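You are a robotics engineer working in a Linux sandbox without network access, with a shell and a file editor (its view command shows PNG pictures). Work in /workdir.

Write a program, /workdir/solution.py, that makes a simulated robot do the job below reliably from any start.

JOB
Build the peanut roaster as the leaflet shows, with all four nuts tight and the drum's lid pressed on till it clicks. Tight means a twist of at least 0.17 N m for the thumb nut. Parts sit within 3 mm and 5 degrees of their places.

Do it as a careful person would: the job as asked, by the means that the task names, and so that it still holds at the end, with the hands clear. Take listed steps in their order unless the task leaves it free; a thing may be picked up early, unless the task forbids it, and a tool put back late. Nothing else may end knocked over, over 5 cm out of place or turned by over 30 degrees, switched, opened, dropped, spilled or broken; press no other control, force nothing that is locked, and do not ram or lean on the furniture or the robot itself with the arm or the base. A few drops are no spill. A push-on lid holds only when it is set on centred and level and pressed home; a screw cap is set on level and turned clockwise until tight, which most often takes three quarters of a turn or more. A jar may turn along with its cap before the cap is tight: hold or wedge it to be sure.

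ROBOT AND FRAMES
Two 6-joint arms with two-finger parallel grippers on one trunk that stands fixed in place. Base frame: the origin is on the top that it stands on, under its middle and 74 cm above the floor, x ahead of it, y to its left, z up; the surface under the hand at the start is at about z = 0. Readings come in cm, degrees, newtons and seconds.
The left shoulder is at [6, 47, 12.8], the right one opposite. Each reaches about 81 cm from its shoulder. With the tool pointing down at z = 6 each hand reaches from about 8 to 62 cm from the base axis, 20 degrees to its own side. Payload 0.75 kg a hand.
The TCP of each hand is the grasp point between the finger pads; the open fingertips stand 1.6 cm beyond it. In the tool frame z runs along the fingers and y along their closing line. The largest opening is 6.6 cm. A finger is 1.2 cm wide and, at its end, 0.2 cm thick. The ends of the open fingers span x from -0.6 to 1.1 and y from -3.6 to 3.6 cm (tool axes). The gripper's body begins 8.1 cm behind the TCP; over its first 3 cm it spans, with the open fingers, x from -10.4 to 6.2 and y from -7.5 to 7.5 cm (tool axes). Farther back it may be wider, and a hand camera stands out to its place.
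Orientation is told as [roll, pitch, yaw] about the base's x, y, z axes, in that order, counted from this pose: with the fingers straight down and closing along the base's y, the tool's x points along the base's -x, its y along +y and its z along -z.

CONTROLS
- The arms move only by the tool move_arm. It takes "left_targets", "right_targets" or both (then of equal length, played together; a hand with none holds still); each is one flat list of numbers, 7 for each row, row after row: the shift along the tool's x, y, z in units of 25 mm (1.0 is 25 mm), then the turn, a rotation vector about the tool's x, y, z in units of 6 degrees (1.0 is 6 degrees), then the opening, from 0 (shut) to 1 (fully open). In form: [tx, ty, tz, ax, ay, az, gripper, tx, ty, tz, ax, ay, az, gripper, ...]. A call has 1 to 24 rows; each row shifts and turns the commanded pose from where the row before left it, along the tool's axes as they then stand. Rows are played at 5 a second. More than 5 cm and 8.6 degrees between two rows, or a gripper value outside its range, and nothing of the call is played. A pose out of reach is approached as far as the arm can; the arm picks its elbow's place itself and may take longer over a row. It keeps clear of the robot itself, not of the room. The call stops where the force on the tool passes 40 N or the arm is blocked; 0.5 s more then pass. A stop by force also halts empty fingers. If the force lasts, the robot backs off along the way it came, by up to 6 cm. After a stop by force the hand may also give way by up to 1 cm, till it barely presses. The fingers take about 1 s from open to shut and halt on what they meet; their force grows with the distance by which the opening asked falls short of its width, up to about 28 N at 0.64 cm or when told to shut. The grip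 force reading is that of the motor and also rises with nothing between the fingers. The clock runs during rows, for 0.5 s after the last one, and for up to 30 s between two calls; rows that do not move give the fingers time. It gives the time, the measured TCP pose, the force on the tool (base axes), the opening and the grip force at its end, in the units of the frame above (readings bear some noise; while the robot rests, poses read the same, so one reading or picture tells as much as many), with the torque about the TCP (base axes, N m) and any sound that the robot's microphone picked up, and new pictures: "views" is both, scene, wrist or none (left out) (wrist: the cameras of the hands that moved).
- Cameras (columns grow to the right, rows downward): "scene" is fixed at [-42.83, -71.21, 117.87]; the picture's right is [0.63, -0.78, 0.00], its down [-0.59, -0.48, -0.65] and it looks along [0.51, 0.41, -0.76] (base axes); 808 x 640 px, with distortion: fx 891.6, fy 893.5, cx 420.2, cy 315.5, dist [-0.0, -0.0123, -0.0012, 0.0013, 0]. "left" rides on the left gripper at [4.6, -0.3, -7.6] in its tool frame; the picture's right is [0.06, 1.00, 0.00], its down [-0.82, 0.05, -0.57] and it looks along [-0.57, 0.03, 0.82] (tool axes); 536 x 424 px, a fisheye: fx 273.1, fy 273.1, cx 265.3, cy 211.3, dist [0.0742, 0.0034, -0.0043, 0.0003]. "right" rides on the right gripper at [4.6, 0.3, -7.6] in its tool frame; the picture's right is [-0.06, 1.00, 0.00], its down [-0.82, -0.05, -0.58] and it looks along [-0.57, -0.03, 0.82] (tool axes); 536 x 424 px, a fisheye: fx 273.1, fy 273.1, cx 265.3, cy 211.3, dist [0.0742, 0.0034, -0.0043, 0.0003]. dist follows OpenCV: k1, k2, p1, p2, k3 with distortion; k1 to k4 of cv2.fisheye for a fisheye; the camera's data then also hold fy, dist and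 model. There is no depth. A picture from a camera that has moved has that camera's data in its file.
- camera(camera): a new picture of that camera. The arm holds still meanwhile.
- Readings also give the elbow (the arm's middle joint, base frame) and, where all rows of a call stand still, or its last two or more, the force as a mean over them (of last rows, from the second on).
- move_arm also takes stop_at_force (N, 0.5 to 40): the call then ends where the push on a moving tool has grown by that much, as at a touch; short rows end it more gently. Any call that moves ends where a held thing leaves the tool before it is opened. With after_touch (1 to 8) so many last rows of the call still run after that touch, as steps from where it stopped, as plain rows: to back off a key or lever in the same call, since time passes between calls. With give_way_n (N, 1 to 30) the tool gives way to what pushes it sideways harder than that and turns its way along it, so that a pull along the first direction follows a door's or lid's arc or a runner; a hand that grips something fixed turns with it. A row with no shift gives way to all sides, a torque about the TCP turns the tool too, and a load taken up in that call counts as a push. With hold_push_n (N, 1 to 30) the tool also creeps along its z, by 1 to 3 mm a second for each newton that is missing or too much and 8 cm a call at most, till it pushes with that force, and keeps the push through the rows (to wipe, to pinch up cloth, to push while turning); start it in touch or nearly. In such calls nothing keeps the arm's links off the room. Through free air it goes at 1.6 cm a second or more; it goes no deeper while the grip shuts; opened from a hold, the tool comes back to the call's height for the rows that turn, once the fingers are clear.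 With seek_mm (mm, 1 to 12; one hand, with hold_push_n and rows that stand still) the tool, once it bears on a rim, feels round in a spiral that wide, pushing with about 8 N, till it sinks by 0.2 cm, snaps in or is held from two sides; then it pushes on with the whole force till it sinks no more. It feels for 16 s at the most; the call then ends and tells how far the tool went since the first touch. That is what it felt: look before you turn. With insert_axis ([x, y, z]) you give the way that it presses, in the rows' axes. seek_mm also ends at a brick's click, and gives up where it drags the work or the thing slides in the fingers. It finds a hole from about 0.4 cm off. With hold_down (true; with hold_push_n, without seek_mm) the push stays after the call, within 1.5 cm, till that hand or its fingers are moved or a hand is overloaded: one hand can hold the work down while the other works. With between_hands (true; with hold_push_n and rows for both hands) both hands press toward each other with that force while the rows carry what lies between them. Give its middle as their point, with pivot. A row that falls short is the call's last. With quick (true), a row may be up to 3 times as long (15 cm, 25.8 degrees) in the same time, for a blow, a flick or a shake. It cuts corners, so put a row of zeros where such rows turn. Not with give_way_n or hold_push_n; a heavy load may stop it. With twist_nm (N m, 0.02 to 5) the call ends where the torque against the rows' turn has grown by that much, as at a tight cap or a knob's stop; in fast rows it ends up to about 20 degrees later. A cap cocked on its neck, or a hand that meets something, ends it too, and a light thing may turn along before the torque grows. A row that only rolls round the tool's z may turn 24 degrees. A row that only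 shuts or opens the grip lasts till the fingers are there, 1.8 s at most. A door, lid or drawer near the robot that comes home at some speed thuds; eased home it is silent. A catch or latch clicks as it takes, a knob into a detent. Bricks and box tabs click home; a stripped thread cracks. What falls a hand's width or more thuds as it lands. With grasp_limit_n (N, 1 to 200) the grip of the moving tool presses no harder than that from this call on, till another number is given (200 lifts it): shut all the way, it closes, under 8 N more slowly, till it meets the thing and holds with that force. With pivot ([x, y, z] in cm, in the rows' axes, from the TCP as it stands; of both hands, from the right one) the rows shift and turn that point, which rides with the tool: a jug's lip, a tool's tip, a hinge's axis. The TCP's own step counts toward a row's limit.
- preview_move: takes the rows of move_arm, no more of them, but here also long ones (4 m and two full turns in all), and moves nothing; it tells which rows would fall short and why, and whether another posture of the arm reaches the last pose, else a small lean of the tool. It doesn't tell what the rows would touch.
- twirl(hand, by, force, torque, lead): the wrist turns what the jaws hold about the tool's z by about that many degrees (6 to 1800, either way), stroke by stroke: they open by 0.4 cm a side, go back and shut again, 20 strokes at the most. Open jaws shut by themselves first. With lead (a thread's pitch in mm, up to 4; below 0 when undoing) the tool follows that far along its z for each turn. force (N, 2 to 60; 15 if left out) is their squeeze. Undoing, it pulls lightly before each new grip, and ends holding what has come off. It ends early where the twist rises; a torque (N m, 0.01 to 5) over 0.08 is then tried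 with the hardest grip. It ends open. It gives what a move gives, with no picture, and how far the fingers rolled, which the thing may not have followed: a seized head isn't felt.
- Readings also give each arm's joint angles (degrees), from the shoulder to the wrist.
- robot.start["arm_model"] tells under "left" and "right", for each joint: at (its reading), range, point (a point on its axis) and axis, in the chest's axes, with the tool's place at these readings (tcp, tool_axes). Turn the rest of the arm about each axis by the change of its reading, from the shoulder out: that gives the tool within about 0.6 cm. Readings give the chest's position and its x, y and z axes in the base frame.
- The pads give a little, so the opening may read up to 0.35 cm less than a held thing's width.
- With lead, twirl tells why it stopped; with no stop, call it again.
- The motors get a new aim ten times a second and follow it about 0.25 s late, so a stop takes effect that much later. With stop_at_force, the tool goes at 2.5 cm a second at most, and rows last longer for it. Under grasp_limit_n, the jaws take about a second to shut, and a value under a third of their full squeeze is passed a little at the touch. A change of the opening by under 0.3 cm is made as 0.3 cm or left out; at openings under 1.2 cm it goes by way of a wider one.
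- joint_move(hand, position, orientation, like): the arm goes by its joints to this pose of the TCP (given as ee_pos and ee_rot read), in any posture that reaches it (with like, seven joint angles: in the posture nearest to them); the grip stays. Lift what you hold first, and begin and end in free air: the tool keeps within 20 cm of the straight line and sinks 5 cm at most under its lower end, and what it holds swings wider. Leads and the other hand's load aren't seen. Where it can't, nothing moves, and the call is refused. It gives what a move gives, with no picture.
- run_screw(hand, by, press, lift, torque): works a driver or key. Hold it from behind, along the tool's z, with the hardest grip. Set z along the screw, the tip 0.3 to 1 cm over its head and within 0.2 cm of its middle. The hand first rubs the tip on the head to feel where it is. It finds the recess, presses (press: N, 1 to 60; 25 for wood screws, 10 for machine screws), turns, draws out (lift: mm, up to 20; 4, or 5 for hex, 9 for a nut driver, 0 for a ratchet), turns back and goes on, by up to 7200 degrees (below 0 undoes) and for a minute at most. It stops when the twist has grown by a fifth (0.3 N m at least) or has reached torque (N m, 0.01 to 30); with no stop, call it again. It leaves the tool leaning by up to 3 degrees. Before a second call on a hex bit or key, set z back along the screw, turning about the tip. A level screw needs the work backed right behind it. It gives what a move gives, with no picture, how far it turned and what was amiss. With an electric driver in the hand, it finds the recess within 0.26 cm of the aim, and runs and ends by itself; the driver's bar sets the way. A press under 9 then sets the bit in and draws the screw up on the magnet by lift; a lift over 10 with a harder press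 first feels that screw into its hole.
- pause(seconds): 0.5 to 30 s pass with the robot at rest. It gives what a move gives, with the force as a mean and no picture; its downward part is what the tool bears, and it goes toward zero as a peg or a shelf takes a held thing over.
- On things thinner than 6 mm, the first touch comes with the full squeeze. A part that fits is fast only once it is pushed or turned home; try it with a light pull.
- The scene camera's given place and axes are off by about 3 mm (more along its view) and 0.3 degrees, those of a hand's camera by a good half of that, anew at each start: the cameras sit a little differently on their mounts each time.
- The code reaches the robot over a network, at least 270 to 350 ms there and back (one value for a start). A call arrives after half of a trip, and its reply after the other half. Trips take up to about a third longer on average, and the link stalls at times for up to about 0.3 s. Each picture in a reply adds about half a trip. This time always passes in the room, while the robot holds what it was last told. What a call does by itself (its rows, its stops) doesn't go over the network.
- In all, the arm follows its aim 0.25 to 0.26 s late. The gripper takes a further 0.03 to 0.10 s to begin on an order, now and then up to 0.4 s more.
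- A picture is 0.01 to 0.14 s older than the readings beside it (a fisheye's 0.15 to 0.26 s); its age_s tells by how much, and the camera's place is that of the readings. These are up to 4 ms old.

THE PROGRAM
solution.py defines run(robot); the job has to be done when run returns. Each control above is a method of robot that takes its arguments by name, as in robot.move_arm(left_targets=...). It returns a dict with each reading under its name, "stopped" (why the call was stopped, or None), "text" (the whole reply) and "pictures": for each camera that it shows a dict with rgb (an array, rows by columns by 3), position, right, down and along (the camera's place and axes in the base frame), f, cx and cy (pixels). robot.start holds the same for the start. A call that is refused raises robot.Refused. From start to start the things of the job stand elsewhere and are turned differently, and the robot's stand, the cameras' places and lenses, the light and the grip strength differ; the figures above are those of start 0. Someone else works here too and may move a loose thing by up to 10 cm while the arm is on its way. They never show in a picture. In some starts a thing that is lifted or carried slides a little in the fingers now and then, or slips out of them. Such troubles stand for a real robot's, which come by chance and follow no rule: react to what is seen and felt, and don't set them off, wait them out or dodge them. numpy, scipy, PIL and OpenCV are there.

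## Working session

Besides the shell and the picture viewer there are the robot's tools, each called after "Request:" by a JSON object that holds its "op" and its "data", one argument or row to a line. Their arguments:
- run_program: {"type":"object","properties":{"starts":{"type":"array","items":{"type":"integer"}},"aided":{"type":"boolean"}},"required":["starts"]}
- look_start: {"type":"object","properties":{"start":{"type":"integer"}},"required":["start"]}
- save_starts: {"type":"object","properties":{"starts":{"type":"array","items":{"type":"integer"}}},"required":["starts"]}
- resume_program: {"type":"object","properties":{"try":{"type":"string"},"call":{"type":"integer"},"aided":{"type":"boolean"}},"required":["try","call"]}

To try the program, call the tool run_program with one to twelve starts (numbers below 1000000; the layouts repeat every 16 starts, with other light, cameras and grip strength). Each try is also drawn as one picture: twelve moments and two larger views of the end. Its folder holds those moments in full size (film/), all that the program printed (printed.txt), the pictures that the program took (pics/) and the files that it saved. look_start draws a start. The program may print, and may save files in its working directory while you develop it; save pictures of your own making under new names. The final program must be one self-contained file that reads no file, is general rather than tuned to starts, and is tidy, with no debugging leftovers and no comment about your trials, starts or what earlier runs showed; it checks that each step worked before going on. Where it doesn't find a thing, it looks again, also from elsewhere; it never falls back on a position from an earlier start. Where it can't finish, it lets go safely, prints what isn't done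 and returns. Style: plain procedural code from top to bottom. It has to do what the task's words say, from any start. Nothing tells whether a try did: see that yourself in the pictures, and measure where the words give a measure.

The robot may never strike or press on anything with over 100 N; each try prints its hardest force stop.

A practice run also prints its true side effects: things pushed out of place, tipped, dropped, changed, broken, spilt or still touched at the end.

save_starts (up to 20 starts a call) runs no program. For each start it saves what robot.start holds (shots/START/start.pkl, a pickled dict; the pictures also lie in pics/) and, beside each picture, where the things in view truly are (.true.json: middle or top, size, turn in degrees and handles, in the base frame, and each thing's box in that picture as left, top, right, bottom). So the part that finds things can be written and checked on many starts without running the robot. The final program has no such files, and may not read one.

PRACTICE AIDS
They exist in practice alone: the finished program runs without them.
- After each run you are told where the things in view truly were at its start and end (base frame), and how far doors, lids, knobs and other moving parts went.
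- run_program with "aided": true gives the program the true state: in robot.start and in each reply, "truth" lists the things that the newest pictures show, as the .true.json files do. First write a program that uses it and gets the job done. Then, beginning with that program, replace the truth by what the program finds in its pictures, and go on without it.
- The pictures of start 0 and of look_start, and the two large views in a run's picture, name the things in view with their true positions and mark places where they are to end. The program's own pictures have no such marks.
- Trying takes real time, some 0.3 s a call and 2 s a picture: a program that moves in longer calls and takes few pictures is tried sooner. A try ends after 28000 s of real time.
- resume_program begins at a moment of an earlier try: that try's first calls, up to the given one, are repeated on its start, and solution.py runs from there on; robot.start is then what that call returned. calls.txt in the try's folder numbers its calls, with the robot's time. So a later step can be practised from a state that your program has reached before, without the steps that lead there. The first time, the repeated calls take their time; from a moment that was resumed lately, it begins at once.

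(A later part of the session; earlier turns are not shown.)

```bash
cd /workdir && cat src/g_find.py
```

```text
# ---------------------------------------------------------------- finding things by colour and outline

COLOURS = {"base": "dark", "bar": "dark", "pan": "steel", "drum": "steel", "long": "blue", "short": "blue", "bridge": "red",
           "bearing": "brass", "nut": "brass", "lid": "brass", "cradle": "wood", "rack": "wood", "leaflet": "paper"}
# Limits of the logarithms of red over green, blue over green and green, counted from those of the table.
HUES = {"dark": (0.035, 0.24, -0.16, 0.14, -9, -0.36), "steel": (0.04, 0.17, -0.12, 0.1, -0.65, 9),
        "blue": (-9, 0.03, 0.12, 9, -9, 9), "red": (0.5, 9, -0.3, 9, -9, 9), "brass": (0.1, 9, -9, -0.54, -9, 9),
        "wood": (0.17, 0.45, -0.52, -0.14, -9, 9), "paper": (0.04, 0.2, -0.15, 0.1, 0.05, 9),
        "table": (-0.1, 0.04, -0.08, 0.06, -0.9, 9)}
FIXTURES, ROUND, PANELS = ("base", "cradle", "rack", "leaflet"), ("nut", "lid"), ("long", "short")
RESTS = {"bar": [np.eye(4), spin(x=90), spin(x=-90), spin(x=180)], "pan": [np.eye(4)],
         "long": [np.eye(4), spin(x=90), spin(x=-90)], "short": [np.eye(4), spin(x=90), spin(x=-90)],
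         "bridge": [np.eye(4), spin(x=86), spin(x=-86)], "lid": [np.eye(4), spin(x=135)],
         "bearing": [np.eye(4), spin(x=180)] + [spin(x=turn) for turn in (-90, 90)] + [spin(y=turn) for turn in (-90, 90)],
         "nut": [spin(x=turn) for turn in range(-135, 181, 45)],
         "drum": [spin(x=roll) for roll in (0, -25, 25, -55, 55)]}
LEANS = {"bar": [spin(x=turn) for turn in (-135, -45, 45, 135)],
         "pan": [spin(x=turn) for turn in (-25, 25, 180)] + [spin(y=-15), spin(y=15)],
         "long": [spin(x=turn) for turn in (-70, -45, -20, 20, 45, 70)],
         "short": [spin(x=turn) for turn in (-70, -45, -20, 20, 45, 70)],
         "bridge": [spin(x=turn) for turn in (-115, -55, -25, 25, 55, 115, 180)], "lid": [spin(x=turn) for turn in (30, 60, 90, 180)],
         "bearing": [spin(*turn * axis) for turn in (-135, -45, 45, 135) for axis in np.eye(3)[:2]], "nut": [],
         "drum": [spin(x=roll) for roll in (-150, -120, -85, 85, 120, 150, 180)]}
# The turns after which a part looks much the same.
FLIPS = {kind: turned_about((0, 0, height), spin(x=180)) for kind, height in (("bar", 1.0), ("nut", 0.975), ("lid", 0.535))}
COUNTS = {"drum": 1, "pan": 1, "long": 2, "short": 2, "bridge": 2, "lid": 1, "bearing": 2, "nut": 4, "bar": 4}
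FLOOR = np.stack(np.meshgrid(np.arange(0, 72, 0.5), np.arange(-68, 68, 0.5), 0.0, indexing="ij"), axis=-1)[:, :, 0]
FOUND, SURE = 0.58, 0.78
TABLE_HUES = {}


def hue_of(view):
    levels = np.log(cv2.GaussianBlur(view["lens"]["rgb"].astype(np.float32), (0, 0), 0.8) + 8)
    return cv2.transform(levels, np.float32([[1, -1, 0], [0, -1, 1], [0, 1, 0]]))


def learn_table_colour(views):
    """Note how one camera shows the table, which fills most of its views."""
    points, samples = FLOOR[20::4, 20:-20:4].reshape(-1, 3), []
    for view in views:
        pixels = pixels_of(view, points)
        x, y = pixels[in_picture(view, pixels, 20) & unhidden(view, points, ())].astype(int).T
        samples.append(hue_of(view)[y, x])
    samples = np.vstack(samples)
    greenish = samples[samples[:, 0] < np.percentile(samples[:, 0], 45)]
    alike = np.abs(samples - np.median(greenish, axis=0))[:, :2].max(axis=1) < 0.04
    TABLE_HUES[views[0]["hand"]] = np.median(samples[alike], axis=0)


def colour_map(view, colour):
    """From 0 to 1, how well each pixel has this colour."""
    if colour not in view.setdefault("colours", {}):
        hue, limits = hue_of(view) - TABLE_HUES[view["hand"]], np.float32(HUES[colour])
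        margin = np.minimum(hue - limits[::2], limits[1::2] - hue) / np.float32([0.04, 0.05, 0.25])
        view["colours"][colour] = (255 * np.clip(0.5 + margin.min(axis=2), 0, 1)).astype(np.uint8)
    return view["colours"][colour] / np.float32(255)


def evidence(view, colour, known):
    """1 where the view shows this colour, -1 where it shows another, 0 where it shows the robot or a known thing."""
    covered = view.setdefault("covered", {})
    if "robot" not in covered:
        robot = view["robot"] + [(ARM_FOOT, shift(*SHOULDERS[hand][:2])) for hand in HANDS]
        covered["robot"] = np.any([grown(silhouette(view, *item), 3) for item in robot], axis=0)
    blind, pans = covered["robot"].copy(), [thing["pose"] for thing in known if thing["kind"] == "pan" and "seat" in thing]
    for thing in known:
        key = thing["pose"].tobytes()
        if COLOURS[thing["kind"]] != "wood":
            if key not in covered:
                outline = grown(silhouette(view, SHAPES[thing["kind"]], thing["pose"]), 2) > 0
                for frame in pans if thing["kind"] == "base" else ():
                    outline &= silhouette(view, SHAPES["pan"], frame) == 0
                outline &= (colour_map(view, COLOURS[thing["kind"]]) > 0.2) | (thing["kind"] in ("leaflet", "drum"))
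                covered[key] = np.packbits(outline)
            blind |= np.unpackbits(covered[key], count=blind.size).reshape(blind.shape) > 0
    return (2 * colour_map(view, colour) - 1) * ~blind


def agreement(views, maps, height):
    """For each place over the floor plan, how far the views agree that it has the colour."""
    sums, weights = 0, 0.7
    for view, colour in zip(views, maps):
        pixels = pixels_of(view, FLOOR + [0, 0, height]).astype(np.float32)
        votes = cv2.remap(colour, pixels, None, cv2.INTER_LINEAR) * in_picture(view, pixels, 12)
        sums, weights = sums + votes, weights + np.abs(votes)
    return sums / weights


def find_table_edge(views):
    """How far to the left the table goes."""
    table = agreement(views, [evidence(view, "table", []) for view in views], 0)[30:-10].mean(axis=0)
    return FLOOR[0, np.argmax(np.cumsum(np.where(FLOOR[0, :, 1] < 50, 1, table))), 1]


def spots(views, maps, known, heights, size, count):
    """The places on the table where a patch of about this size has the colour, the best first."""
    usable = (FLOOR[..., 1] < WORLD["edge"]) & (np.min([norm(FLOOR - SHOULDERS[hand], axis=2) for hand in HANDS], axis=0) < 70)
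    usable &= norm(FLOOR, axis=2) > 7
    for leaflet in (thing for thing in known if thing["kind"] == "leaflet"):
        x, y, _ = np.moveaxis(apply(inv(leaflet["pose"]), FLOOR), 2, 0)
        usable &= (x < -0.5) | (np.abs(y) > 21.5)
    layers = [np.maximum(agreement(views, maps, height), 0) * usable for height in heights]
    layers = [cv2.GaussianBlur(layer, (0, 0), size) - 0.7 * cv2.GaussianBlur(layer, (0, 0), 2.5 * size) for layer in layers]
    best, level, found = np.max(layers, axis=0), np.argmax(layers, axis=0), []
    while len(found) < count and best.max() > 0.03:
        at = np.unravel_index(best.argmax(), best.shape)
        found.append(FLOOR[at] + [0, 0, heights[level[at]]])
        best[norm(FLOOR - FLOOR[at], axis=2) < 1 + min(1.5 * size, 2.5)] = 0
    return found


def best_views(views, place, radius, count):
    """The numbers of the views that show most of a ball round the place."""
    points = place + radius * 0.7 * box(-1, 1, -1, 1, 0, 0.3)
    worth = [np.mean(in_picture(view, pixels_of(view, points), 10) & unhidden(view, points, ())) ** 2
             * view["lens"]["f"] * (view["camera"][2, 3] - place[2]) / np.sum((view["camera"][:3, 3] - place) ** 2) for view in views]
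    return [i for i in np.argsort(worth)[::-1][:count] if worth[i] > 0.5]


def colour_fit(views, maps, shape, frame):
    """How far the colour fills the shape's outline and stops there."""
    sums = np.zeros((2, 2))
    for view, colour in zip(views, maps):
        inside = silhouette(view, shape, frame)
        for row, mask in enumerate((inside, grown(inside, 4) - grown(inside, 1))):
            votes = colour[mask > 0]
            sums[row] += votes.sum(), np.abs(votes).sum() + 0.15 * len(votes) + 1
    return sums[0, 0] / sums[0, 1] - 0.5 * sums[1, 0] / sums[1, 1]


def resting(kind, turn, place, ground):
    """The pose of a thing turned so, with its middle over the place and its lowest point (the drum: its axis) at this height."""
    corners = np.zeros((1, 3)) if kind == "drum" else apply(turn, SHAPES[kind]["corners"])
    x, y, _ = (corners.min(axis=0) + corners.max(axis=0)) / 2
    return shift(place[0] - x, place[1] - y, ground - corners[:, 2].min()) @ turn


def blockers_near(things, place, reach):
    return [(SHAPES[thing["kind"]], thing["pose"]) for thing in things
            if norm(apply(thing["pose"], SHAPES[thing["kind"]]["middle"]) - place) < reach + SHAPES[thing["kind"]]["radius"]]


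def squared(kind, frame):
    """The same pose, with a round part turned about its own axis till its x axis lies level."""
    if kind not in ROUND or abs(frame[2, 2]) > 0.995:
        return frame
    level = unit(np.cross(UP, frame[:3, 2]))
    return pose(frame[:3, 3], np.c_[level, np.cross(frame[:3, 2], level), frame[:3, 2]])


def judge(kind, frame, views, maps, known, spreads=(3, 2, 2, 1.5, 1, 1)):
    """Fit a thing of this kind from a pose near its own, and tell how convincing that is."""
    shape = SHAPES[kind]
    doubt = [1, 1, 0.03, 0.1, 0.1, 5] if kind in FIXTURES else [1, 1, 1, 12, 12, 12]
    fit = fit_shape(views, shape, frame, doubt, blockers_near(known, frame[:3, 3], shape["radius"] + 8), spreads)
    fit["pose"] = squared(kind, fit["pose"])
    sunk = max(0.0, -0.3 - apply(fit["pose"], shape["corners"])[:, 2].min())
    oddness = 0.2 * sunk + 0.04 * (fit["pose"][2, 2] < -0.4)
    return dict(fit, kind=kind, merit=fit["score"] + 0.3 * colour_fit(views, maps, shape, fit["pose"]) - oddness)


def climb(views, maps, shape, frame):
    """Turn and slide the shape step by step as long as it fits the views better."""
    rises = (-0.6, -0.3, 0, 0.3, 0.6)
    best = slide_jointly(views, maps, shape, frame, 1.0, rises)
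    for angle in (16, 8, 4):
        for _ in range(4):
            middle = apply(best[1], shape["middle"])
            turned = [turned_about(middle, spin(*(way * axis))) @ best[1] for axis in best[1][:3, :3].T for way in (-angle, angle)]
            better = max((slide_jointly(views, maps, shape, start, 1.0, rises) for start in turned), key=lambda found: found[0])
            if better[0] <= best[0]:
                break
            best = better
    return best


def search_near(kind, place, views, maps, known, turns, grounds, thorough=False):
    """The likeliest pose of a thing of this kind near the place."""
    shape = SHAPES[kind]
    chosen = best_views(views, place, min(shape["radius"], 8), 10 if kind == "drum" else 6)
    if not chosen:
        return {"merit": -1.0}
    views, maps, rises = [views[i] for i in chosen], [maps[i] for i in chosen], np.array(grounds) - grounds[0]
    rough = [slide_jointly(views[:4], maps, shape, resting(kind, turn, place, grounds[0]), 1 + min(0.45 * shape["radius"], 4), rises)
             for turn in turns]
    fine, twist = [], min(20 / shape["radius"], 5)
    for frame in best_poses(rough, 6):
        turned = [turned_about(apply(frame, shape["middle"]), spin(z=yaw)) @ frame for yaw in (-twist, 0, twist)]
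        fine.append(max((slide_jointly(views, maps, shape, start, 1.3, (-0.5, 0, 0.5)) for start in turned), key=lambda found: found[0]))
    starts = best_poses(fine, 4 if thorough else 3)
    starts += [climb(views[:4], maps, shape, frame)[1] for frame in starts if thorough]
    best = max((judge(kind, frame, views, maps, known) for frame in starts), key=lambda fit: fit["merit"])
    alike = [FLIPS[kind]] if kind in FLIPS else []
    if kind == "drum" and best["merit"] > 0.4:
        alike = [spin(z=yaw) @ spin(x=roll) for yaw in (0, 180) for roll in range(-120, 121, 10)]
    return max([best] + [judge(kind, best["pose"] @ turn, views, maps, known) for turn in alike], key=lambda fit: fit["merit"])


def turns_of(kind, thorough):
    """The ways in which a part may lie."""
    step = 30 if kind in ROUND else 15 if kind == "bearing" else 10
    return [spin(z=yaw) @ rest for rest in RESTS[kind] + LEANS[kind] * thorough for yaw in range(0, 360 if kind == "lid" else 180, step)
            if yaw == 0 or kind not in ROUND or abs(rest[2, 2]) < 0.99]


def find_part(kind, views, known, thorough, tried):
    """The likeliest part of a kind that is none of the known things, or None.

    It is looked for on the table and the boards, and if thorough also leaning or lying on other things.
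    """
    maps = [evidence(view, COLOURS[kind], known) for view in views]
    heights = np.arange(0.5, 13, 1.0) if thorough else (5, 8) if kind == "drum" else (0.5, 2.5, 4.5) if kind in PANELS else (0.8, 1.7, 2.6)
    size = 1.3 if kind == "bar" else 0.6 * SHAPES[kind]["radius"] ** 0.8
    best = {"merit": FOUND - 0.08 * (kind == "drum")}
    for place in spots(views, maps, known, heights, size, 4 if thorough else 10):
        key = (*place, thorough)
        if key not in tried:
            grounds = (4.3, 5.3, 6.5, 7.8) if kind == "drum" else (0, 0.5, 1)
            if thorough:
                grounds = max(place[2] - 3.5, 4.3) + np.arange(5) if kind == "drum" else max(place[2] - 2.5, 0) + np.arange(0, 2.6, 0.5)
            tried[key] = search_near(kind, place, views, maps, known, turns_of(kind, thorough), grounds, thorough)
        if tried[key]["merit"] > best["merit"] and is_apart(tried[key], known):
            best = tried[key]
        if is_sure(best, kind):
            break
    return best if "pose" in best else None


def is_sure(fit, kind):
    return fit["merit"] > SURE - 0.15 * (kind == "drum")


def is_apart(thing, others):
    """Whether the thing does not lie deep in one of the others."""
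    shape = SHAPES[thing["kind"]]
    for other in others:
        points = apply(inv(other["pose"]) @ thing["pose"], shape["skin"])
        margin = 0.15 if COLOURS[other["kind"]] == COLOURS[thing["kind"]] else -0.1
        if np.mean(depth_outside(SHAPES[other["kind"]], points) < margin) > 0.4:
            return False
    return True


def find_board(kind, side, views, known):
    """The wooden board on this side."""
    maps = [evidence(view, "wood", known) for view in views]
    wood = ((agreement(views, maps, 1) > -0.3) * (side * FLOOR[..., 1] > 0)).astype(np.float32)
    offsets, guesses = FLOOR[:101, :101] - FLOOR[50, 50], []
    for yaw in range(-45, 45):
        beyond = (np.abs(apply(spin(z=-yaw), offsets)) - SHAPES[kind]["corners"].max(axis=0))[..., :2].max(axis=2)
        stencil = (np.clip(-2 * beyond, -1, 1) * (np.abs(beyond) < 3)).astype(np.float32)
        merits = cv2.filter2D(wood, -1, stencil, borderType=cv2.BORDER_CONSTANT)
        guesses.append((merits.max(), pose(FLOOR[np.unravel_index(merits.argmax(), merits.shape)]) @ spin(z=yaw)))
    frame = max(guesses, key=lambda guess: guess[0])[1]
    chosen = best_views(views, frame[:3, 3], 10, 8)
    views, maps = [views[i] for i in chosen], [maps[i] for i in chosen]
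    return judge(kind, slide_jointly(views, maps, SHAPES[kind], frame, 0.6, [0])[1], views, maps, known)


def find_leaflet(views, known):
    maps = [evidence(view, "paper", known) for view in views]
    return search_near("leaflet", np.array([60.0, 1, 12]), views, maps, known, [spin(z=yaw) for yaw in range(-20, 21, 4)], [0])


def find_racked_panels(rack, views, known):
    """The panels that stand in the rack's slots."""
    panels = [{"kind": kind, "pose": rack["pose"] @ shift(x, y, 1)} for kind, x, y in RACK_SLOTS]
    for _ in range(2):
        for number, panel in enumerate(panels):
            others = known + panels[:number] + panels[number + 1:]
            near = [views[i] for i in best_views(views, panel["pose"][:3, 3] + 3 * UP, 6, 6)]
            maps = [evidence(view, "blue", others) for view in near]
            blockers = blockers_near(others, panel["pose"][:3, 3], 12)
            frame = slide_jointly(near, maps, SHAPES[panel["kind"]], panel["pose"], 0.6, [0], blockers)[1]
            panels[number] = judge(panel["kind"], frame, near, maps, others)
    return [panel for panel in panels if panel["merit"] > FOUND - 0.08]
```

```bash
cd /workdir && cat src/f_survey.py src/i_act.py | head -420
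```

```text
# ---------------------------------------------------------------- finding the base and calibrating the arms

ARM_DOUBT = np.array([1, 0.7, 0.7, 3, 2, 3, 0.35, 0.35, 0.15, 0.3, 0.4, 0.3, 0.04, 0.04, 0.06, 0.2, 0.2, 0.2])
SCENE_DOUBT = np.array([0.3, 0.3, 0.6, 0.3, 0.3, 0.3])
SIGHTING_NOISE = np.array([0.03, 0.03, 0.04, 0.15, 0.15, 0.1])


def best_fit(views, shape, frames, doubt, blockers=(), **options):
    return max((fit_shape(views, shape, frame, doubt, blockers, **options) for frame in frames), key=lambda fit: fit["score"])


def best_poses(found, count):
    """The poses of the best so many pairs of a merit and a pose."""
    return [frame for _, frame in sorted(found, key=lambda pair: -pair[0])[:count]]


def calibrate_mount(hand, views):
    """Find where the hand's camera sits from how it sees the open fingers."""
    told = ARMS[hand]["told mount"]
    views = [dict(view, camera=told, robot=[]) for view in views]
    slid = best_poses([slide_shape(view, OPEN_TIPS, np.eye(4), 14) for view in views[:4]], 1)[0]
    tip = np.array([0.4, 0, 1.0])
    starts = [shift(*(apply(slid, tip) - tip + depth * unit(tip - told[:3, 3]))) for depth in (-0.3, 0, 0.3)]
    fit = best_fit(views[::2], OPEN_TIPS, starts, [0.25] * 3 + [0.25] * 3, prior=np.eye(4))
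    ARMS[hand]["mount"] = inv(fit["pose"]) @ told


def search_base(scene):
    """The base's likeliest pose on the table in front of the robot."""
    dark, eye = evidence(scene, "dark", []), scene["camera"][:3, 3]
    found = [slide_shape(scene, SHAPES["base"], shift(33, 0) @ spin(z=yaw), 90, 3 * dark) for yaw in range(-180, 0, 4)]
    starts = []
    for frame in best_poses(found, 6):
        place = eye + (frame[:3, 3] - eye) * eye[2] / (eye[2] - frame[2, 3])
        starts.append(slide_shape(scene, SHAPES["base"], pose(place) @ spin(z=heading(frame[:3, 0])), 8, dark)[1])
    return best_fit([scene], SHAPES["base"], starts, [2, 2, 0.3, 0.3, 0.3, 5])


def sight_base(view, frame, reach):
    """How the view shows the base, where it may be off by reach pixels."""
    shape, starts = SHAPES["base"], [frame]
    if reach:
        roll = view["camera"][:3, 2] * (1 if view["hand"] else 0)
        turned = [pose(frame[:3, 3]) @ spin(*(angle * roll)) @ pose(turn=frame[:3, :3]) for angle in (-6, -3, 0, 3, 6)]
        starts = best_poses([slide_shape(view, shape, start, reach) for start in turned], 2)
    fit = best_fit([view], shape, starts, [2, 2, 2, 4, 4, 4])
    spread = inv(fit["information"] + 1e-2 * np.eye(6)) + np.diag(SIGHTING_NOISE ** 2)
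    return dict(fit, view=view, seen=inv(view["camera"]) @ fit["pose"], weight=np.linalg.cholesky(inv(spread)).T)


def solve_errors(sightings, start, told_scene):
    """The arms' errors, the scene camera's pose and the base's pose that explain the sightings best."""
    def unpack(x):
        errors = {hand: arm_errors(hand, x[18 * i:18 * i + 18] * ARM_DOUBT) for i, hand in enumerate(HANDS)}
        return errors, told_scene @ step_pose(x[36:42] * SCENE_DOUBT), start @ shift(*x[42:44]) @ spin(z=x[44])

    def misses(x):
        errors, scene, frame = unpack(x)
        rows = []
        for sighting in sightings:
            hand = sighting["view"]["hand"]
            camera = true_tool(errors[hand], hand, sighting["view"]["postures"][hand][0]) @ ARMS[hand]["mount"] if hand else scene
            miss = sighting["weight"] @ pose_step(inv(camera @ sighting["seen"]) @ frame)
            rows.append(miss / (1 + miss @ miss / 25) ** 0.35)
        return np.concatenate(rows + [x[:42]])

    solution = least_squares(misses, np.zeros(45), max_nfev=15, ftol=1e-3)
    return unpack(solution.x)


def calibrate(views, scene):
    """Find the base, and from its pictures how far the arms and cameras are from where they are read; gives its pose, or None."""
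    for hand in HANDS:
        calibrate_mount(hand, [view for view in views if view["hand"] == hand])
    learn_table_colour([scene])
    found, told_scene = search_base(scene), scene["camera"]
    frame = pose([*found["pose"][:2, 3], 0]) @ spin(z=wrap(heading(found["pose"][:3, 0]) + 90, 180) - 90)
    for reach in (40, 0):
        near = [aim_view(view) for view in views if norm(view["camera"][:2, 3] - frame[:2, 3]) < 30] + [scene]
        sightings = [sight_base(view, frame, reach) for view in near]
        sightings = [sighting for sighting in sightings if sighting["length"] > 300]
        errors, scene["camera"], frame = solve_errors(sightings, frame, told_scene)
        for hand in HANDS:
            ARMS[hand]["errors"] = errors[hand]
    if len(sightings) < 5 or np.median([sighting["score"] for sighting in sightings]) < 0.3:
        for hand in HANDS:
            ARMS[hand]["errors"] = arm_errors(hand, np.zeros(18))
        return None
    WORLD["scene"] = scene["camera"]
    for view in views + [scene]:
        aim_view(view)
    for hand in HANDS:
        learn_table_colour([view for view in views if view["hand"] == hand])
    return frame


# ---------------------------------------------------------------- the survey

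SURVEY = np.array([[10, -15, 105, -20, 115, -15], [15, -15, 110, -25, 90, -60], [5, 25, 65, -20, 100, -85],
                   [25, -15, 110, -35, 65, -145], [35, 0, 95, 15, 105, 20], [50, 15, 75, -15, 60, -125],
                   [60, 15, 75, -10, 105, -30], [75, 10, 75, 0, 95, 75], [25, 30, 60, 35, 110, 70],
                   [25, 5, 100, 45, 60, 140], [55, -10, 95, 30, 65, 120]], float)
SURVEY_ORDER = {"left": (10, 9, 8, 7, 6, 5, 4, 0, 1, 2, 3, 0), "right": (0, 1, 2, 3, 0, 4, 5, 6, 7, 8, 9, 10)}


def find_base():
    """Look over the table with both hands, from other places too if the base does not show; gives the views and the base's pose."""
    for aside in (0, 6, 12):
        views = []
        drive({hand: [PARK * SIGNS[hand]] for hand in HANDS})
        for numbers in zip(*(SURVEY_ORDER[hand] for hand in HANDS)):
            drive({hand: [(SURVEY[number] + [0, 0, 0, aside, 0, aside]) * SIGNS[hand]] for hand, number in zip(HANDS, numbers)})
            views += both_views()
        drive({hand: [PARK * SIGNS[hand]] for hand in HANDS})
        scene = look(None)
        frame = calibrate(views, scene)
        if frame is not None:
            return views + [scene], frame
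    raise Trouble("the base is not to be seen")


def survey():
    """Calibrate the arms and find everything on the table."""
    views, frame = find_base()
    things = WORLD["things"]
    things.append({"kind": "base", "pose": frame, "seat": np.eye(4)})
    WORLD["edge"] = find_table_edge(views)
    WORLD["wall"] = WORLD["edge"] + 2.5
    things.append(find_leaflet(views, things))
    things += [find_board("rack", -1, views, things), find_board("cradle", 1, views, things)]
    things += find_racked_panels(things[2], views, things)
    for kind, count in COUNTS.items():
        tried = {}
        for _ in range(count - len(loose_parts(kind))):
            found = find_part(kind, views, known_but(), False, tried) or find_part(kind, views, known_but(), True, tried)
            things.append(found or {"kind": kind, "pose": np.eye(4), "lost": "anywhere"})


# ---------------------------------------------------------------- carrying


def base():
    return WORLD["things"][0]


def carried_along():
    """Bring the poses of held parts up to date."""
    for hand, arm in ARMS.items():
        if arm["held"]:
            arm["held"]["part"]["pose"] = tool_now(hand) @ arm["held"]["grip"]


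def mark_lost(part):
    """Note that the part has to be looked for near its last pose."""
    part.pop("seat", None)
    part["lost"] = "near"


def check_grip(hand):
    """Raise Trouble where the part has left the fingers."""
    held = ARMS[hand]["held"]
    carried_along()
    if held and (width_now(hand) < held["shut"] - max(0.12, 0.3 * held["shut"]) or "left the tool" in str(ROBOT["reply"]["stopped"])):
        ARMS[hand]["held"] = None
        mark_lost(held["part"])
        raise Trouble("the %s slipped out" % held["part"]["kind"])


def make_way(hand, goals):
    """Send the other arm off where it stands near this one at any of these joint readings."""
    other = other_hand(hand)
    bodies = arm_bodies(other, read_joints(other))
    if min(clearance(arm_bodies(hand, q), bodies, 4) for q in goals) < 4:
        travel(other, PARK * SIGNS[other])


def back_off(hand, corners):
    """Go back a little along a way on which the arm has met something, and keep farther off from now on."""
    WORLD["bumps"] += 1
    WORLD["wall"] -= 1.0 * (hand == "left" and "upper arm" in ROBOT["reply"]["stopped"])
    steps = [corners[0]] + short_rows(hand, corners[0], corners[1:], 2.0)
    reached = np.abs(np.array(steps) - read_joints(hand)).max(axis=1).argmin()
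    move(hand, steps[max(reached - 4, 0):max(reached, 1)][::-1], 2.0, learnt=False)


def travel(hand, goal):
    """Take the arm by a free way to the joint readings goal."""
    if ARMS[hand]["astray"]:
        regain_aim(hand)
    try:
        corners = route(hand, goal)
    except Trouble:
        other = other_hand(hand)
        if ARMS[other]["held"] or np.abs(read_joints(other) - PARK * SIGNS[other]).max() < 5:
            raise
        move(other, route(other, PARK * SIGNS[other]), learnt=False)
        corners = route(hand, goal)
    ARMS[hand]["lag"], start = np.zeros(6), read_joints(hand)
    arrived = move(hand, corners)
    check_grip(hand)
    if not arrived:
        reason = ROBOT["reply"]["stopped"]
        if reason:
            back_off(hand, [start] + corners)
        raise Trouble("the %s arm did not arrive: %s" % (hand, reason or "out of reach"))
    learn_lag(hand, 0.6)


def rise(hand, height):
    """Lift the hand, straight up as far as it can; with a panel in stages, as it may jam, and then it is left where it is."""
    start, held = read_joints(hand), ARMS[hand]["held"]
    corners = [lifted(hand, start, share * height) for share in (0.25, 0.5, 0.75, 1)]
    for stage in np.split(np.array(corners), 4 if held and held["part"]["kind"] in PANELS else 1):
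        move(hand, stage, 2.0, learnt=False)
        check_grip(hand)
        if held and force_now(hand)[2] < -17:
            move(hand, [start], 1.0, learnt=False)
            give_up(hand)
            raise Trouble("the %s is caught" % held["part"]["kind"])


def withdraw(hand, way):
    """Take the open fingers off a part in this direction, and lift them."""
    if way[2] < 0.99:
        move(hand, line(hand, tool_now(hand), shift(*3 * way) @ tool_now(hand)), 1.5, learnt=False)
    rise(hand, LIFT + 1)


def look_at_part(hand, part, doubt, reach):
    """Measure a part from the hand's camera; tells whether it is still about where it was."""
    kind, view, known = part["kind"], look(hand), known_but(part)
    shape, colour = SHAPES[kind], evidence(view, COLOURS[kind], known)
    blockers = blockers_near(known, part["pose"][:3, 3], shape["radius"] + 4)
    starts = [part["pose"], slide_jointly([view], [colour], shape, part["pose"], reach, [0], blockers)[1]]
    fit = best_fit([view], shape, starts, doubt, blockers, prior=part["pose"])
    merit = fit["score"] + max(0.3 * colour_fit([view], [colour], shape, fit["pose"]), 0.13)
    note("look", kind, "merit", merit, fit["score"], "moved", pose_step(inv(part["pose"]) @ fit["pose"]))
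    if merit > 0.5:
        part["pose"] = fit["pose"]
    return merit > 0.5


def grasp_miss(hand, part, grasp):
    return pose_step(inv(part["pose"] @ grasp["frame"]) @ tool_now(hand))


def reach_for(hand, part, grasp, back):
    """Bring the open fingers round the part, coming from this shift away; tells whether the part is still there."""
    for attempt in range(4):
        tool = part["pose"] @ grasp["frame"]
        start = shift(*(back * (1 if attempt == 0 else 0.6))) @ tool
        move(hand, [joints_to(hand, shift(*back * 0.5) @ start)] * (attempt == 0) + [joints_to(hand, start)], 1.2)
        if attempt == 0:
            learn_lag(hand, 0.6)
        arrived = move(hand, line(hand, start, tool), 1.0)
        if not look_at_part(hand, part, [0.25, 0.25, 0.1, 1.5, 1.5, 3], 0.4):
            return False
        miss = grasp_miss(hand, part, grasp)
        note("reach", part["kind"], miss, force_now(hand))
        landed = norm(force_now(hand)) > (15 if miss[2] < -0.6 else 22)
        if landed or not arrived or np.all(np.abs(miss[:3]) < [0.22, 0.3, 0.22]):
            break
        learn_lag(hand, 0.6)
    return norm(miss[:3]) < 0.7


def press_down(hand, tool, depth, force):
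    """Lower the hand from this pose, by so much at the most, till it bears with this force; gives the pose asked last."""
    free = force_now(hand)[2]
    for _ in range(round(depth / 0.15)):
        tool = shift(z=-0.15) @ tool
        move(hand, [joints_to(hand, tool)], 0.5)
        note("  press", tool_now(hand)[2, 3] - tool[2, 3], force_now(hand)[2] - free)
        if force_now(hand)[2] > free + force:
            break
    return tool


def close_on(hand, part, grasp):
    """Shut the fingers on the part and check that they have it."""
    set_fingers(hand, 0)
    note("shut", part["kind"], width_now(hand), ROBOT["reply"][hand + "_finger_force"])
    if not -0.45 < width_now(hand) - grasp["width"] < 0.4 or width_now(hand) < 0.04:
        set_fingers(hand, grasp["width"] + 1.5)
        return False
    grip = inv(tool_now(hand)) @ part["pose"]
    miss = pose_step(grip @ grasp["frame"])
    grip = step_pose(miss * [1, 0, 1, 0, 1, 0]) @ inv(grasp["frame"])
    ARMS[hand]["held"] = dict(grasp, part=part, grip=grip, shut=width_now(hand), failures=0, origin=part["pose"])
    return True


def go_above(hand, tool):
    """Take the open hand to where its camera looks down on this pose of the tool."""
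    low, obstacles = joints_to(hand, tool), surroundings()
    ARMS[hand]["opening"] = OPEN
    heights = [lifted(hand, low, height) for height in (4.5, 7, 10, 13)]
    above = max(heights, key=lambda q: min(clearance(arm_bodies(hand, q), obstacles, 1), body_room(hand, tool_at(hand, q)) - 0.5))
    make_way(hand, [low, above])
    travel(hand, above)


def take(part, plan):
    """Shut the hand on a part by the planned grasp; tells whether it was there."""
    hand, grasp = plan["hand"], plan["grasp"]
    go_above(hand, shift(*2 * plan["way in"]) @ part["pose"] @ grasp["frame"])
    if not look_at_part(hand, part, [0.5, 0.5, 0.12, 3, 3, 5], 0.8):
        return False
    ARMS[hand]["opening"] = plan["opening"]
    if reach_for(hand, part, grasp, 3 * plan["way in"]):
        if grasp["shallow"] and part["kind"] in PANELS:
            press_down(hand, part["pose"] @ grasp["frame"], 0.6, 5)
        if close_on(hand, part, grasp):
            return True
    withdraw(hand, plan["way in"])
    return False


def pick(part, plan):
    """Take a loose part and lift it."""
    part.setdefault("misses", []).append(part["pose"] @ plan["grasp"]["frame"])
    if not take(part, plan):
        mark_lost(part)
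        raise Trouble("the %s was not where it had been seen" % part["kind"])
    part.update(misses=[], doubts=0)
    rise(plan["hand"], LIFT + 1)


def let_go(plan):
    carried_along()
    ARMS[plan["hand"]]["held"] = None
    set_fingers(plan["hand"], plan["release"])
    withdraw(plan["hand"], plan["way out"])


def give_up(hand):
    """Let go of the held part where it is."""
    held = ARMS[hand]["held"]
    mark_lost(held["part"])
    let_go({"hand": hand, "release": held["width"] + 1.0, "way out": UP})


def check_slide(hand, grip):
    """Raise Trouble where the part has left this grip by so much that its way has to be planned anew."""
    held = ARMS[hand]["held"]
    change = pose_step(held["grip"] @ inv(grip))
    if norm(change[:3]) > 0.9 or norm(change[3:]) > 9:
        raise Trouble("the %s has slid in the fingers" % held["part"]["kind"])


def put_down(part, plan):
    """Set a held part down for a while."""
    hand, grip = plan["hand"], ARMS[plan["hand"]]["held"]["grip"]
    above = joints_to(hand, shift(z=LIFT) @ tool_for(hand, plan["target"]))
    make_way(hand, [above, joints_to(hand, tool_for(hand, plan["target"]))])
    travel(hand, above)
    measure_held(hand, [look(hand), look(None)])
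    check_slide(hand, grip)
    tool = tool_for(hand, plan["target"])
    move(hand, line(hand, shift(z=LIFT) @ tool, shift(z=-0.25) @ tool), 1.0)
    check_grip(hand)
    let_go(plan)
    part["pose"] = plan["target"]
    if plan["target"][2, 2] < 0.999:
        mark_lost(part)


def set_aside(hand):
    """Put down a part that cannot go on as it is held."""
    held = ARMS[hand]["held"]
    part = held["part"]
    turns = [pose(turn=DOWN) @ spin(y=lean) @ held["grip"] for lean in (0, -30, 30, -55, 55)]
    stops = [stop for place in free_spots(part, 5) for turn in turns for stop in stops_at(part, place, turn)]
    back = [held["origin"]] * int(held["origin"][2, 3] < 9 and part["kind"] not in PANELS)
    low = [stop for stop in stops if apply(stop, SHAPES[part["kind"]]["middle"])[2] < 4]
    for choices in filter(None, [low + back, stops] + [[shift(z=height) @ stop for stop in stops] for height in (0.5, 1, 2)]):
        plan = plan_direct(part, picks_of(part, None), choices, False)
        if plan["cost"] < np.inf:
            put_down(part, plan)
            mark_lost(part)
            return
    raise Trouble("there is no place to put the %s down" % part["kind"])


def drag(part):
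    """Draw a part that cannot be taken into the open, with the shut fingers pressed on it."""
    plan = plan_drag(part)
    if plan is None:
        part.setdefault("misses", []).append(part["pose"])
        mark_lost(part)
        raise Trouble("the %s lies where it cannot be taken" % part["kind"])
    hand, tool, aside = plan
    go_above(hand, shift(z=2) @ tool)
    tool = inv(part["pose"]) @ tool
    there = look_at_part(hand, part, [0.5, 0.5, 0.12, 3, 3, 5], 0.8)
    mark_lost(part)
    if there:
        over, near = (shift(z=height) @ part["pose"] @ tool for height in (3, 0.45))
        set_fingers(hand, 0)
        move(hand, [joints_to(hand, over)], 1.2)
        move(hand, line(hand, over, near), 0.8)
        pressed = press_down(hand, near, 1.35, 6)
        move(hand, line(hand, pressed, shift(*aside) @ pressed), 0.5)
        rise(hand, LIFT + 1)
        part["pose"] = shift(*aside) @ part["pose"]


def hand_over(part, plan):
    """Pass a held part to the other hand."""
    giver, taker, grasp = plan["hand"], other_hand(plan["hand"]), plan["taken"]
    goal = joints_to(giver, tool_for(giver, plan["meeting"]))
    make_way(giver, [goal])
    travel(giver, goal)
    grip = ARMS[giver]["held"]["grip"]
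    measure_held(giver, [look(giver), look(None)])
    check_slide(giver, grip)
    ARMS[taker]["opening"] = OPEN
    travel(taker, joints_to(taker, part["pose"] @ grasp["frame"] @ shift(z=-6)))
```

```bash
cd /workdir && cat src/f_survey.py src/i_act.py | tail -n +421
```

```text
    check_grip(giver)
    given, back = ARMS[giver]["held"], -3 * (part["pose"] @ grasp["frame"])[:3, 2]
    taken = look_at_part(taker, part, [0.5, 0.5, 0.5, 3, 3, 3], 0.8)
    if not taken:
        measure_held(giver, [look(giver), look(taker)])
    else:
        ARMS[taker]["opening"] = min(grasp["width"] + 2, OPEN)
        taken = reach_for(taker, part, grasp, back) and close_on(taker, part, grasp)
    leaver = giver if taken else taker
    if taken:
        ARMS[giver]["held"] = None
        set_fingers(giver, given["width"] + 1.5)
    move(leaver, line(leaver, tool_now(leaver), tool_now(leaver) @ shift(z=-5)), 1.5, learnt=False)
    check_grip(other_hand(leaver))
    if not taken:
        raise Trouble("the %s hand could not take the %s" % (taker, part["kind"]))


# ---------------------------------------------------------------- looking for lost parts


def watch_poses(hand, centre, elevations, distances):
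    """Tool poses from which the hand's camera looks at the centre."""
    cameras = []
    for azimuth in range(0, 360, 20):
        for elevation in elevations:
            for distance in distances:
                facing = shift(*centre) @ spin(z=azimuth) @ spin(y=-elevation) @ shift(x=distance) @ spin(y=-90) @ spin(z=90)
                cameras += [facing @ spin(z=roll) @ spin(x=-14) for roll in range(0, 360, 45)]
    return np.array(cameras) @ inv(ARMS[hand]["mount"])


def visit(hand, q):
    """Take a free hand to these joint readings; tells whether it got there."""
    try:
        make_way(hand, [q])
        travel(hand, q)
    except Trouble:
        return False
    return True


def views_round(centre, elevations, distances):
    """Look at a place from three sides."""
    views, obstacles, hand = [], surroundings(), min(HANDS, key=lambda hand: norm(SHOULDERS[hand] - centre))
    ARMS[hand]["opening"] = OPEN
    tools = watch_poses(hand, centre, elevations, distances)
    joints, sights = joints_to(hand, tools), unit(centre - (tools @ ARMS[hand]["mount"])[:, :3, 3])
    costs = strain(hand, tools) + sights[:, 2]
    for _ in range(3):
        _, at = cheapest(costs + np.abs(joints - read_joints(hand)).max(axis=1) / 150,
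                         lambda number: 0 if clearance(arm_bodies(hand, joints[number]), obstacles, 4) >= 4 else np.inf)
        if at:
            views += [look(hand)] if visit(hand, joints[at]) else []
            costs = costs + 3 * np.exp(-(norm(sights - sights[at], axis=1) / 0.6) ** 2)
    return views


def both_views():
    return [look(hand) for hand in HANDS]


def close_views(part):
    return views_round(middle_of(part), (30, 45, 60), (22, 27)) or both_views()


def views_all_over():
    """Go through the poses of the survey again, as far as they are free."""
    views = []
    for hand in HANDS:
        ARMS[hand]["opening"] = OPEN
        views += [look(hand) for q in SURVEY * SIGNS[hand] if clearance(arm_bodies(hand, q), surroundings(), 2) >= 2 and visit(hand, q)]
        visit(hand, PARK * SIGNS[hand])
    return views


def best_find(kind, views, known, likely=None):
    """The likeliest part of this kind that the views and the scene camera show besides the known things, or None."""
    views = views + [look(None)]
    found = [] if likely is None else [judge(kind, likely, views, [evidence(view, COLOURS[kind], known) for view in views], known)]
    found = [fit for fit in found if fit["merit"] > FOUND and is_apart(fit, known)]
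    for thorough in (False, True):
        if not thorough or not any(is_sure(fit, kind) for fit in found):
            found += filter(None, [find_part(kind, views, known, thorough, {})])
    return max(found, key=lambda fit: fit["merit"], default=None)


def look_near(part, known):
    """Look round the place where a part is thought to be; gives what is found, or None."""
    kind, views, found = part["kind"], [], None
    centre = middle_of(part) * [1, 1, 0] + 2 * UP
    for elevations, distances in (((50, 65, 80), (25, 30)), ((40, 55, 70), (22, 27, 34))):
        views += views_round(centre, elevations, distances)
        found = best_find(kind, views, known, part["pose"]) or found
        if found and is_sure(found, kind) and norm(middle_of(found) - centre) < 12:
            break
        centre = middle_of(found) if found else centre + [0.5, 0.5, 1]
    return found


def seek(part):
    """Look for a lost part near its last place; all over the table too, where it does not show clearly or has often been missed."""
    kind = part["kind"]
    found = look_near(part, known_but()) if part["lost"] == "near" else None
    if not found or not is_sure(found, kind) or len(part.get("misses", [])) % 4 == 3:
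        known = known_but() + [found] * bool(found)
        other = best_find(kind, views_all_over(), known)
        other = other and (look_near(other, known) or other)
        if other and (not found or is_sure(other, kind) or other["merit"] > found["merit"] + 0.04):
            found = other
    note("FOUND", kind, *((found["merit"], found["pose"][:3, 3], "tilt", angle_between(found["pose"][:3, 2], UP), truth_miss(found)) if found else ("nothing",)))
    part.update({"pose": found["pose"], "lost": None} if found else {"lost": "anywhere"})


def find_lost(kind):
    """Look for the lost parts of a kind; all over the table only when no other is at hand."""
    for where in ("near", "anywhere"):
        for part in WORLD["things"]:
            if part["kind"] == kind and part.get("lost") == where and (where == "near" or not loose_parts(kind)):
                seek(part)
    if not loose_parts(kind):
        raise Trouble("no %s is to be seen" % kind)


# ---------------------------------------------------------------- measuring at the roaster

ON_TABLE = (1, 1, 0.003, 0.01, 0.01, 3)
LOOSELY = (0.3, 0.3, 0.3, 3, 3, 3)
HOVER = 1.0
HOSTS = {"bar": "pan", "bearing": "bridge", "drum": "bearing", "lid": "drum"}


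def mounted():
    return [thing for thing in WORLD["things"] if "seat" in thing and not holder_of(thing)]


def post_watcher(holder, part, frame, ways):
    """Put the free hand where its camera sees the part at this pose and stays clear of the holder at the joint readings ways."""
    hand, shape = other_hand(holder), SHAPES[part["kind"]]
    points = apply(frame, shape["skin"][::max(1, len(shape["skin"]) // 60)])
    points = np.vstack([points, points - ENTRY[part["kind"]] * 0.3 * UP - UP * HOVER])
    centre, tool = points.mean(axis=0), true_tool(ARMS[holder]["errors"], holder, ways[0])
    ARMS[hand]["opening"] = OPEN
    tools = np.vstack([watch_poses(hand, centre, (25, 40, 55), (19, 24, 30)), [tool_now(hand)]])
    joints, eyes = joints_to(hand, tools), (tools @ ARMS[hand]["mount"])[:, :3, 3]
    sight = unit(centre - eyes)
    costs = 0.3 * strain(hand, tools) + norm(centre - eyes, axis=1) / 10
    costs -= np.minimum(np.abs(sight @ tool[:3, int(part["kind"] != "nut")]), 0.7)
    costs += np.minimum(np.abs(joints - joints[-1]).max(axis=1) / 60, 0.5) + np.abs(joints - joints[-1]).max(axis=1) / 300
    near, arm = surroundings(), [each for q in ways + [read_joints(holder)] for each in arm_bodies(holder, q)]
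    hiding = finger_frames(tool, ARMS[holder]["held"]["width"]) + [(PALM, tool)] + blockers_near(mounted(), centre, 10)

    def hindrance(number):
        view = {"camera": tools[number] @ ARMS[hand]["mount"], "robot": finger_frames(tools[number], OPEN), **ARMS[hand]["optics"]}
        shown = np.mean(in_picture(view, pixels_of(view, points), 25) & unhidden(view, points, hiding))
        bodies = arm_bodies(hand, joints[number])
        return 4 * (1 - shown) if shown > 0.1 and clearance(bodies, near, 2.5) >= 2.5 and clearance(bodies, arm, 3) >= 3 else np.inf

    for _ in range(3):
        _, at = cheapest(costs, hindrance, slack=0.9)
        if not at:
            break
        try:
            if at[0] < len(tools) - 1:
                travel(hand, joints[at])
            return True
        except Trouble:
            costs[np.abs(joints - joints[at]).max(axis=1) < 25] = np.inf
    return False


def roaster_shape():
    """The base and all that is fixed on it."""
    return joined([(SHAPES[thing["kind"]], thing["seat"]) for thing in mounted() if thing["kind"] not in ("drum", "lid")])


def place_roaster(frame):
    for thing in mounted():
        thing["pose"] = frame @ thing["seat"]


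def look_for_roaster(views, blockers):
    """Search a wider space for the roaster, with the scene camera too; gives its likeliest pose."""
    whole, before, views = roaster_shape(), base()["pose"], [look(None)] + views
    found = [slide_jointly(views[:1], [None], whole, before @ spin(z=yaw), 11, [0], blockers) for yaw in range(-45, 46, 3)]
    starts = [slide_jointly(views, [None] * len(views), whole, frame, 1.2, [0], blockers)[1] for frame in best_poses(found, 4)]
    return best_fit(views, whole, starts, ON_TABLE, blockers)["pose"]


def register(views, blockers):
    """Find the roaster in the views, and set their cameras right by it; tells whether it has been moved."""
    whole, before = roaster_shape(), base()["pose"]
    blockers = blockers + [(SHAPES[thing["kind"]], thing["pose"]) for thing in mounted() if thing["kind"] in ("drum", "lid")]
    starts = [before, slide_jointly(views, [None] * len(views), whole, before, 1.2, [0], blockers)[1]]
    fit = best_fit(views, whole, starts[int(norm(starts[0] - starts[1]) < 0.2):], ON_TABLE, blockers, spreads=(4, 3, 2, 1.5))
    note("base", fit["score"], pose_step(inv(before) @ fit["pose"])[[0, 1, 5]])
    if fit["score"] < 0.45:
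        wide = fit_shape(views, whole, look_for_roaster(views, blockers), ON_TABLE, blockers, (4, 3, 2, 1.5))
        note("WIDE", wide["score"], pose_step(inv(before) @ wide["pose"])[[0, 1, 5]])
        fit = wide if wide["score"] > fit["score"] + 0.04 else fit
    place_roaster(fit["pose"])
    for view in views:
        own = fit_shape([view], whole, fit["pose"], [0.15, 0.15, 0.15, 0.25, 0.25, 0.25], blockers, (3, 2, 1.5, 1, 1, 1))
        note("  cam", view["hand"], own["score"], round(own["length"]), pose_step(inv(fit["pose"]) @ own["pose"]))
        view["camera"] = fit["pose"] @ inv(own["pose"]) @ view["camera"]
    change = pose_step(inv(before) @ fit["pose"])
    return norm(change[:2]) > 2 or abs(change[5]) > 8


def measure_held(hand, views, doubtful=True):
    """Find how the part lies in the fingers; if doubtful, it may also have swung far or be upside down."""
    held, tool = ARMS[hand]["held"], tool_now(hand)
    part, expected, tip = held["part"], tool @ held["grip"], tool @ shift(0.35, 0, 1)
    shape, blockers = SHAPES[part["kind"]], blockers_near(known_but(part), expected[:3, 3], 12)
    maps = [evidence(view, COLOURS[part["kind"]], known_but(part)) for view in views]
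    edge_on = part["kind"] in PANELS and all(view["hand"] != other_hand(hand) for view in views)

    def fit_from(starts, prior, looseness=1.0):
        return best_fit(views, shape, starts, looseness * np.array([0.6, 0.2, 0.6, 1, 10, 1]), blockers, axes=tool[:3, :3], prior=prior)

    def swung(angles, reach):
        frames = [tip @ spin(y=angle) @ inv(tip) @ expected for angle in angles]
        slid = [slide_jointly(views, maps, shape, frame, reach, np.linspace(-reach, reach, 5), blockers) for frame in frames]
        return [shift(*tool[:3, 1] * (tool[:3, 1] @ (expected - frame)[:3, 3])) @ frame for frame in best_poses(slid, 2)]

    steady = fit_from([expected], expected, 0.1 if edge_on else 1.0)
    slid = fit_from(swung((0, -5, 5, -10, 10, -18, 18, -30, 30), 0.65), expected)
    fit = slid if slid["score"] > steady["score"] + (0.1 if edge_on else 0.03) else steady
    others = [fit_from([start], start) for start in swung(range(-96, 97, 6), 1.3)] if doubtful and fit["score"] < 0.42 else []
    if doubtful and part["kind"] in FLIPS and not (part["kind"] == "lid" and held["final"]):
        others.append(fit_from([fit["pose"] @ FLIPS[part["kind"]]], fit["pose"] @ FLIPS[part["kind"]]))
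    note("held", part["kind"], fit["score"], round(fit["length"]), "grip change", pose_step(inv(tip) @ fit["pose"] @ inv(expected) @ tip), np.array([o["score"] for o in others]))
    fit = max([dict(fit, score=fit["score"] + 0.07)] + others, key=lambda fit: fit["score"])
    held["grip"], part["pose"] = inv(tool) @ fit["pose"], fit["pose"]


def refit(views, thing, doubt=(0.2, 0.2, 0.2, 2, 2, 2), start=None, spread=2):
    """Measure a thing on the roaster anew."""
    blockers = blockers_near(known_but(thing), thing["pose"][:3, 3], 12)
    return fit_shape(views, SHAPES[thing["kind"]], thing["pose"] if start is None else start, doubt, blockers, (spread, 2, 1.5, 1, 1, 1))


def seat_now(kind, seat, views):
    """Where a part of this kind is to go, by the thing that takes it."""
    wanted = base()["pose"] @ seat
    if kind == "lid":
        fit_drum(views)
    hosts = [thing for thing in mounted() if thing["kind"] == HOSTS.get(kind, "base")]
    hosts = hosts if kind == "drum" else sorted(hosts, key=lambda thing: norm(thing["pose"][:3, 3] - wanted[:3, 3]))[:1]
    frames = [refit(views, host)["pose"] @ inv(host.get("meant", np.eye(4))) @ seat for host in hosts]
    if kind == "drum":
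        ends = [apply(frame, apply(inv(seat) @ host["meant"], [0, 0, 1.33])) for frame, host in zip(frames, hosts)]
        return pose(np.mean(ends, axis=0), wanted[:3, :3]) @ spin(z=wrap(heading(ends[0] - ends[1]) - heading(wanted[:3, 0]), 180))
    return frames[0] if kind == "lid" else pose(frames[0][:3, 3]) @ spin(z=heading(frames[0][:3, 0]))


def nearest_target(kind, seat, frame):
    """The pose in the seat that takes the least turn from this one."""
    if kind in ROUND:
        swing = np.cross(frame[:3, 2], seat[:3, 2])
        return pose(seat[:3, 3], spin(*np.degrees(np.arcsin(norm(swing))) * unit(swing))[:3, :3] @ frame[:3, :3])
    return max(targets_for(kind, seat), key=lambda target: np.trace(target[:3, :3].T @ frame[:3, :3]))


def miss_from(target, frame):
    """How a pose lies from the target: along it, across it and above it, and turned about these directions."""
    level = pose(target[:3, 3]) @ spin(z=heading(target[:3, 0]))
    return pose_step(inv(level) @ frame @ inv(target) @ level)


def observe(hand, seat, watched, doubtful=False):
    """Look at the held part and its seat; gives the pose that the part is to have."""
    part = ARMS[hand]["held"]["part"]
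    carried_along()
    views = [look(each) for each in (hand, other_hand(hand))[:1 + watched]]
    if register(views, [(SHAPES[part["kind"]], part["pose"])]):
        raise Trouble("the roaster has been moved")
    measure_held(hand, views, doubtful)
    target = nearest_target(part["kind"], seat_now(part["kind"], seat, views), part["pose"])
    note("  off", miss_from(target, part["pose"]))
    return target
```

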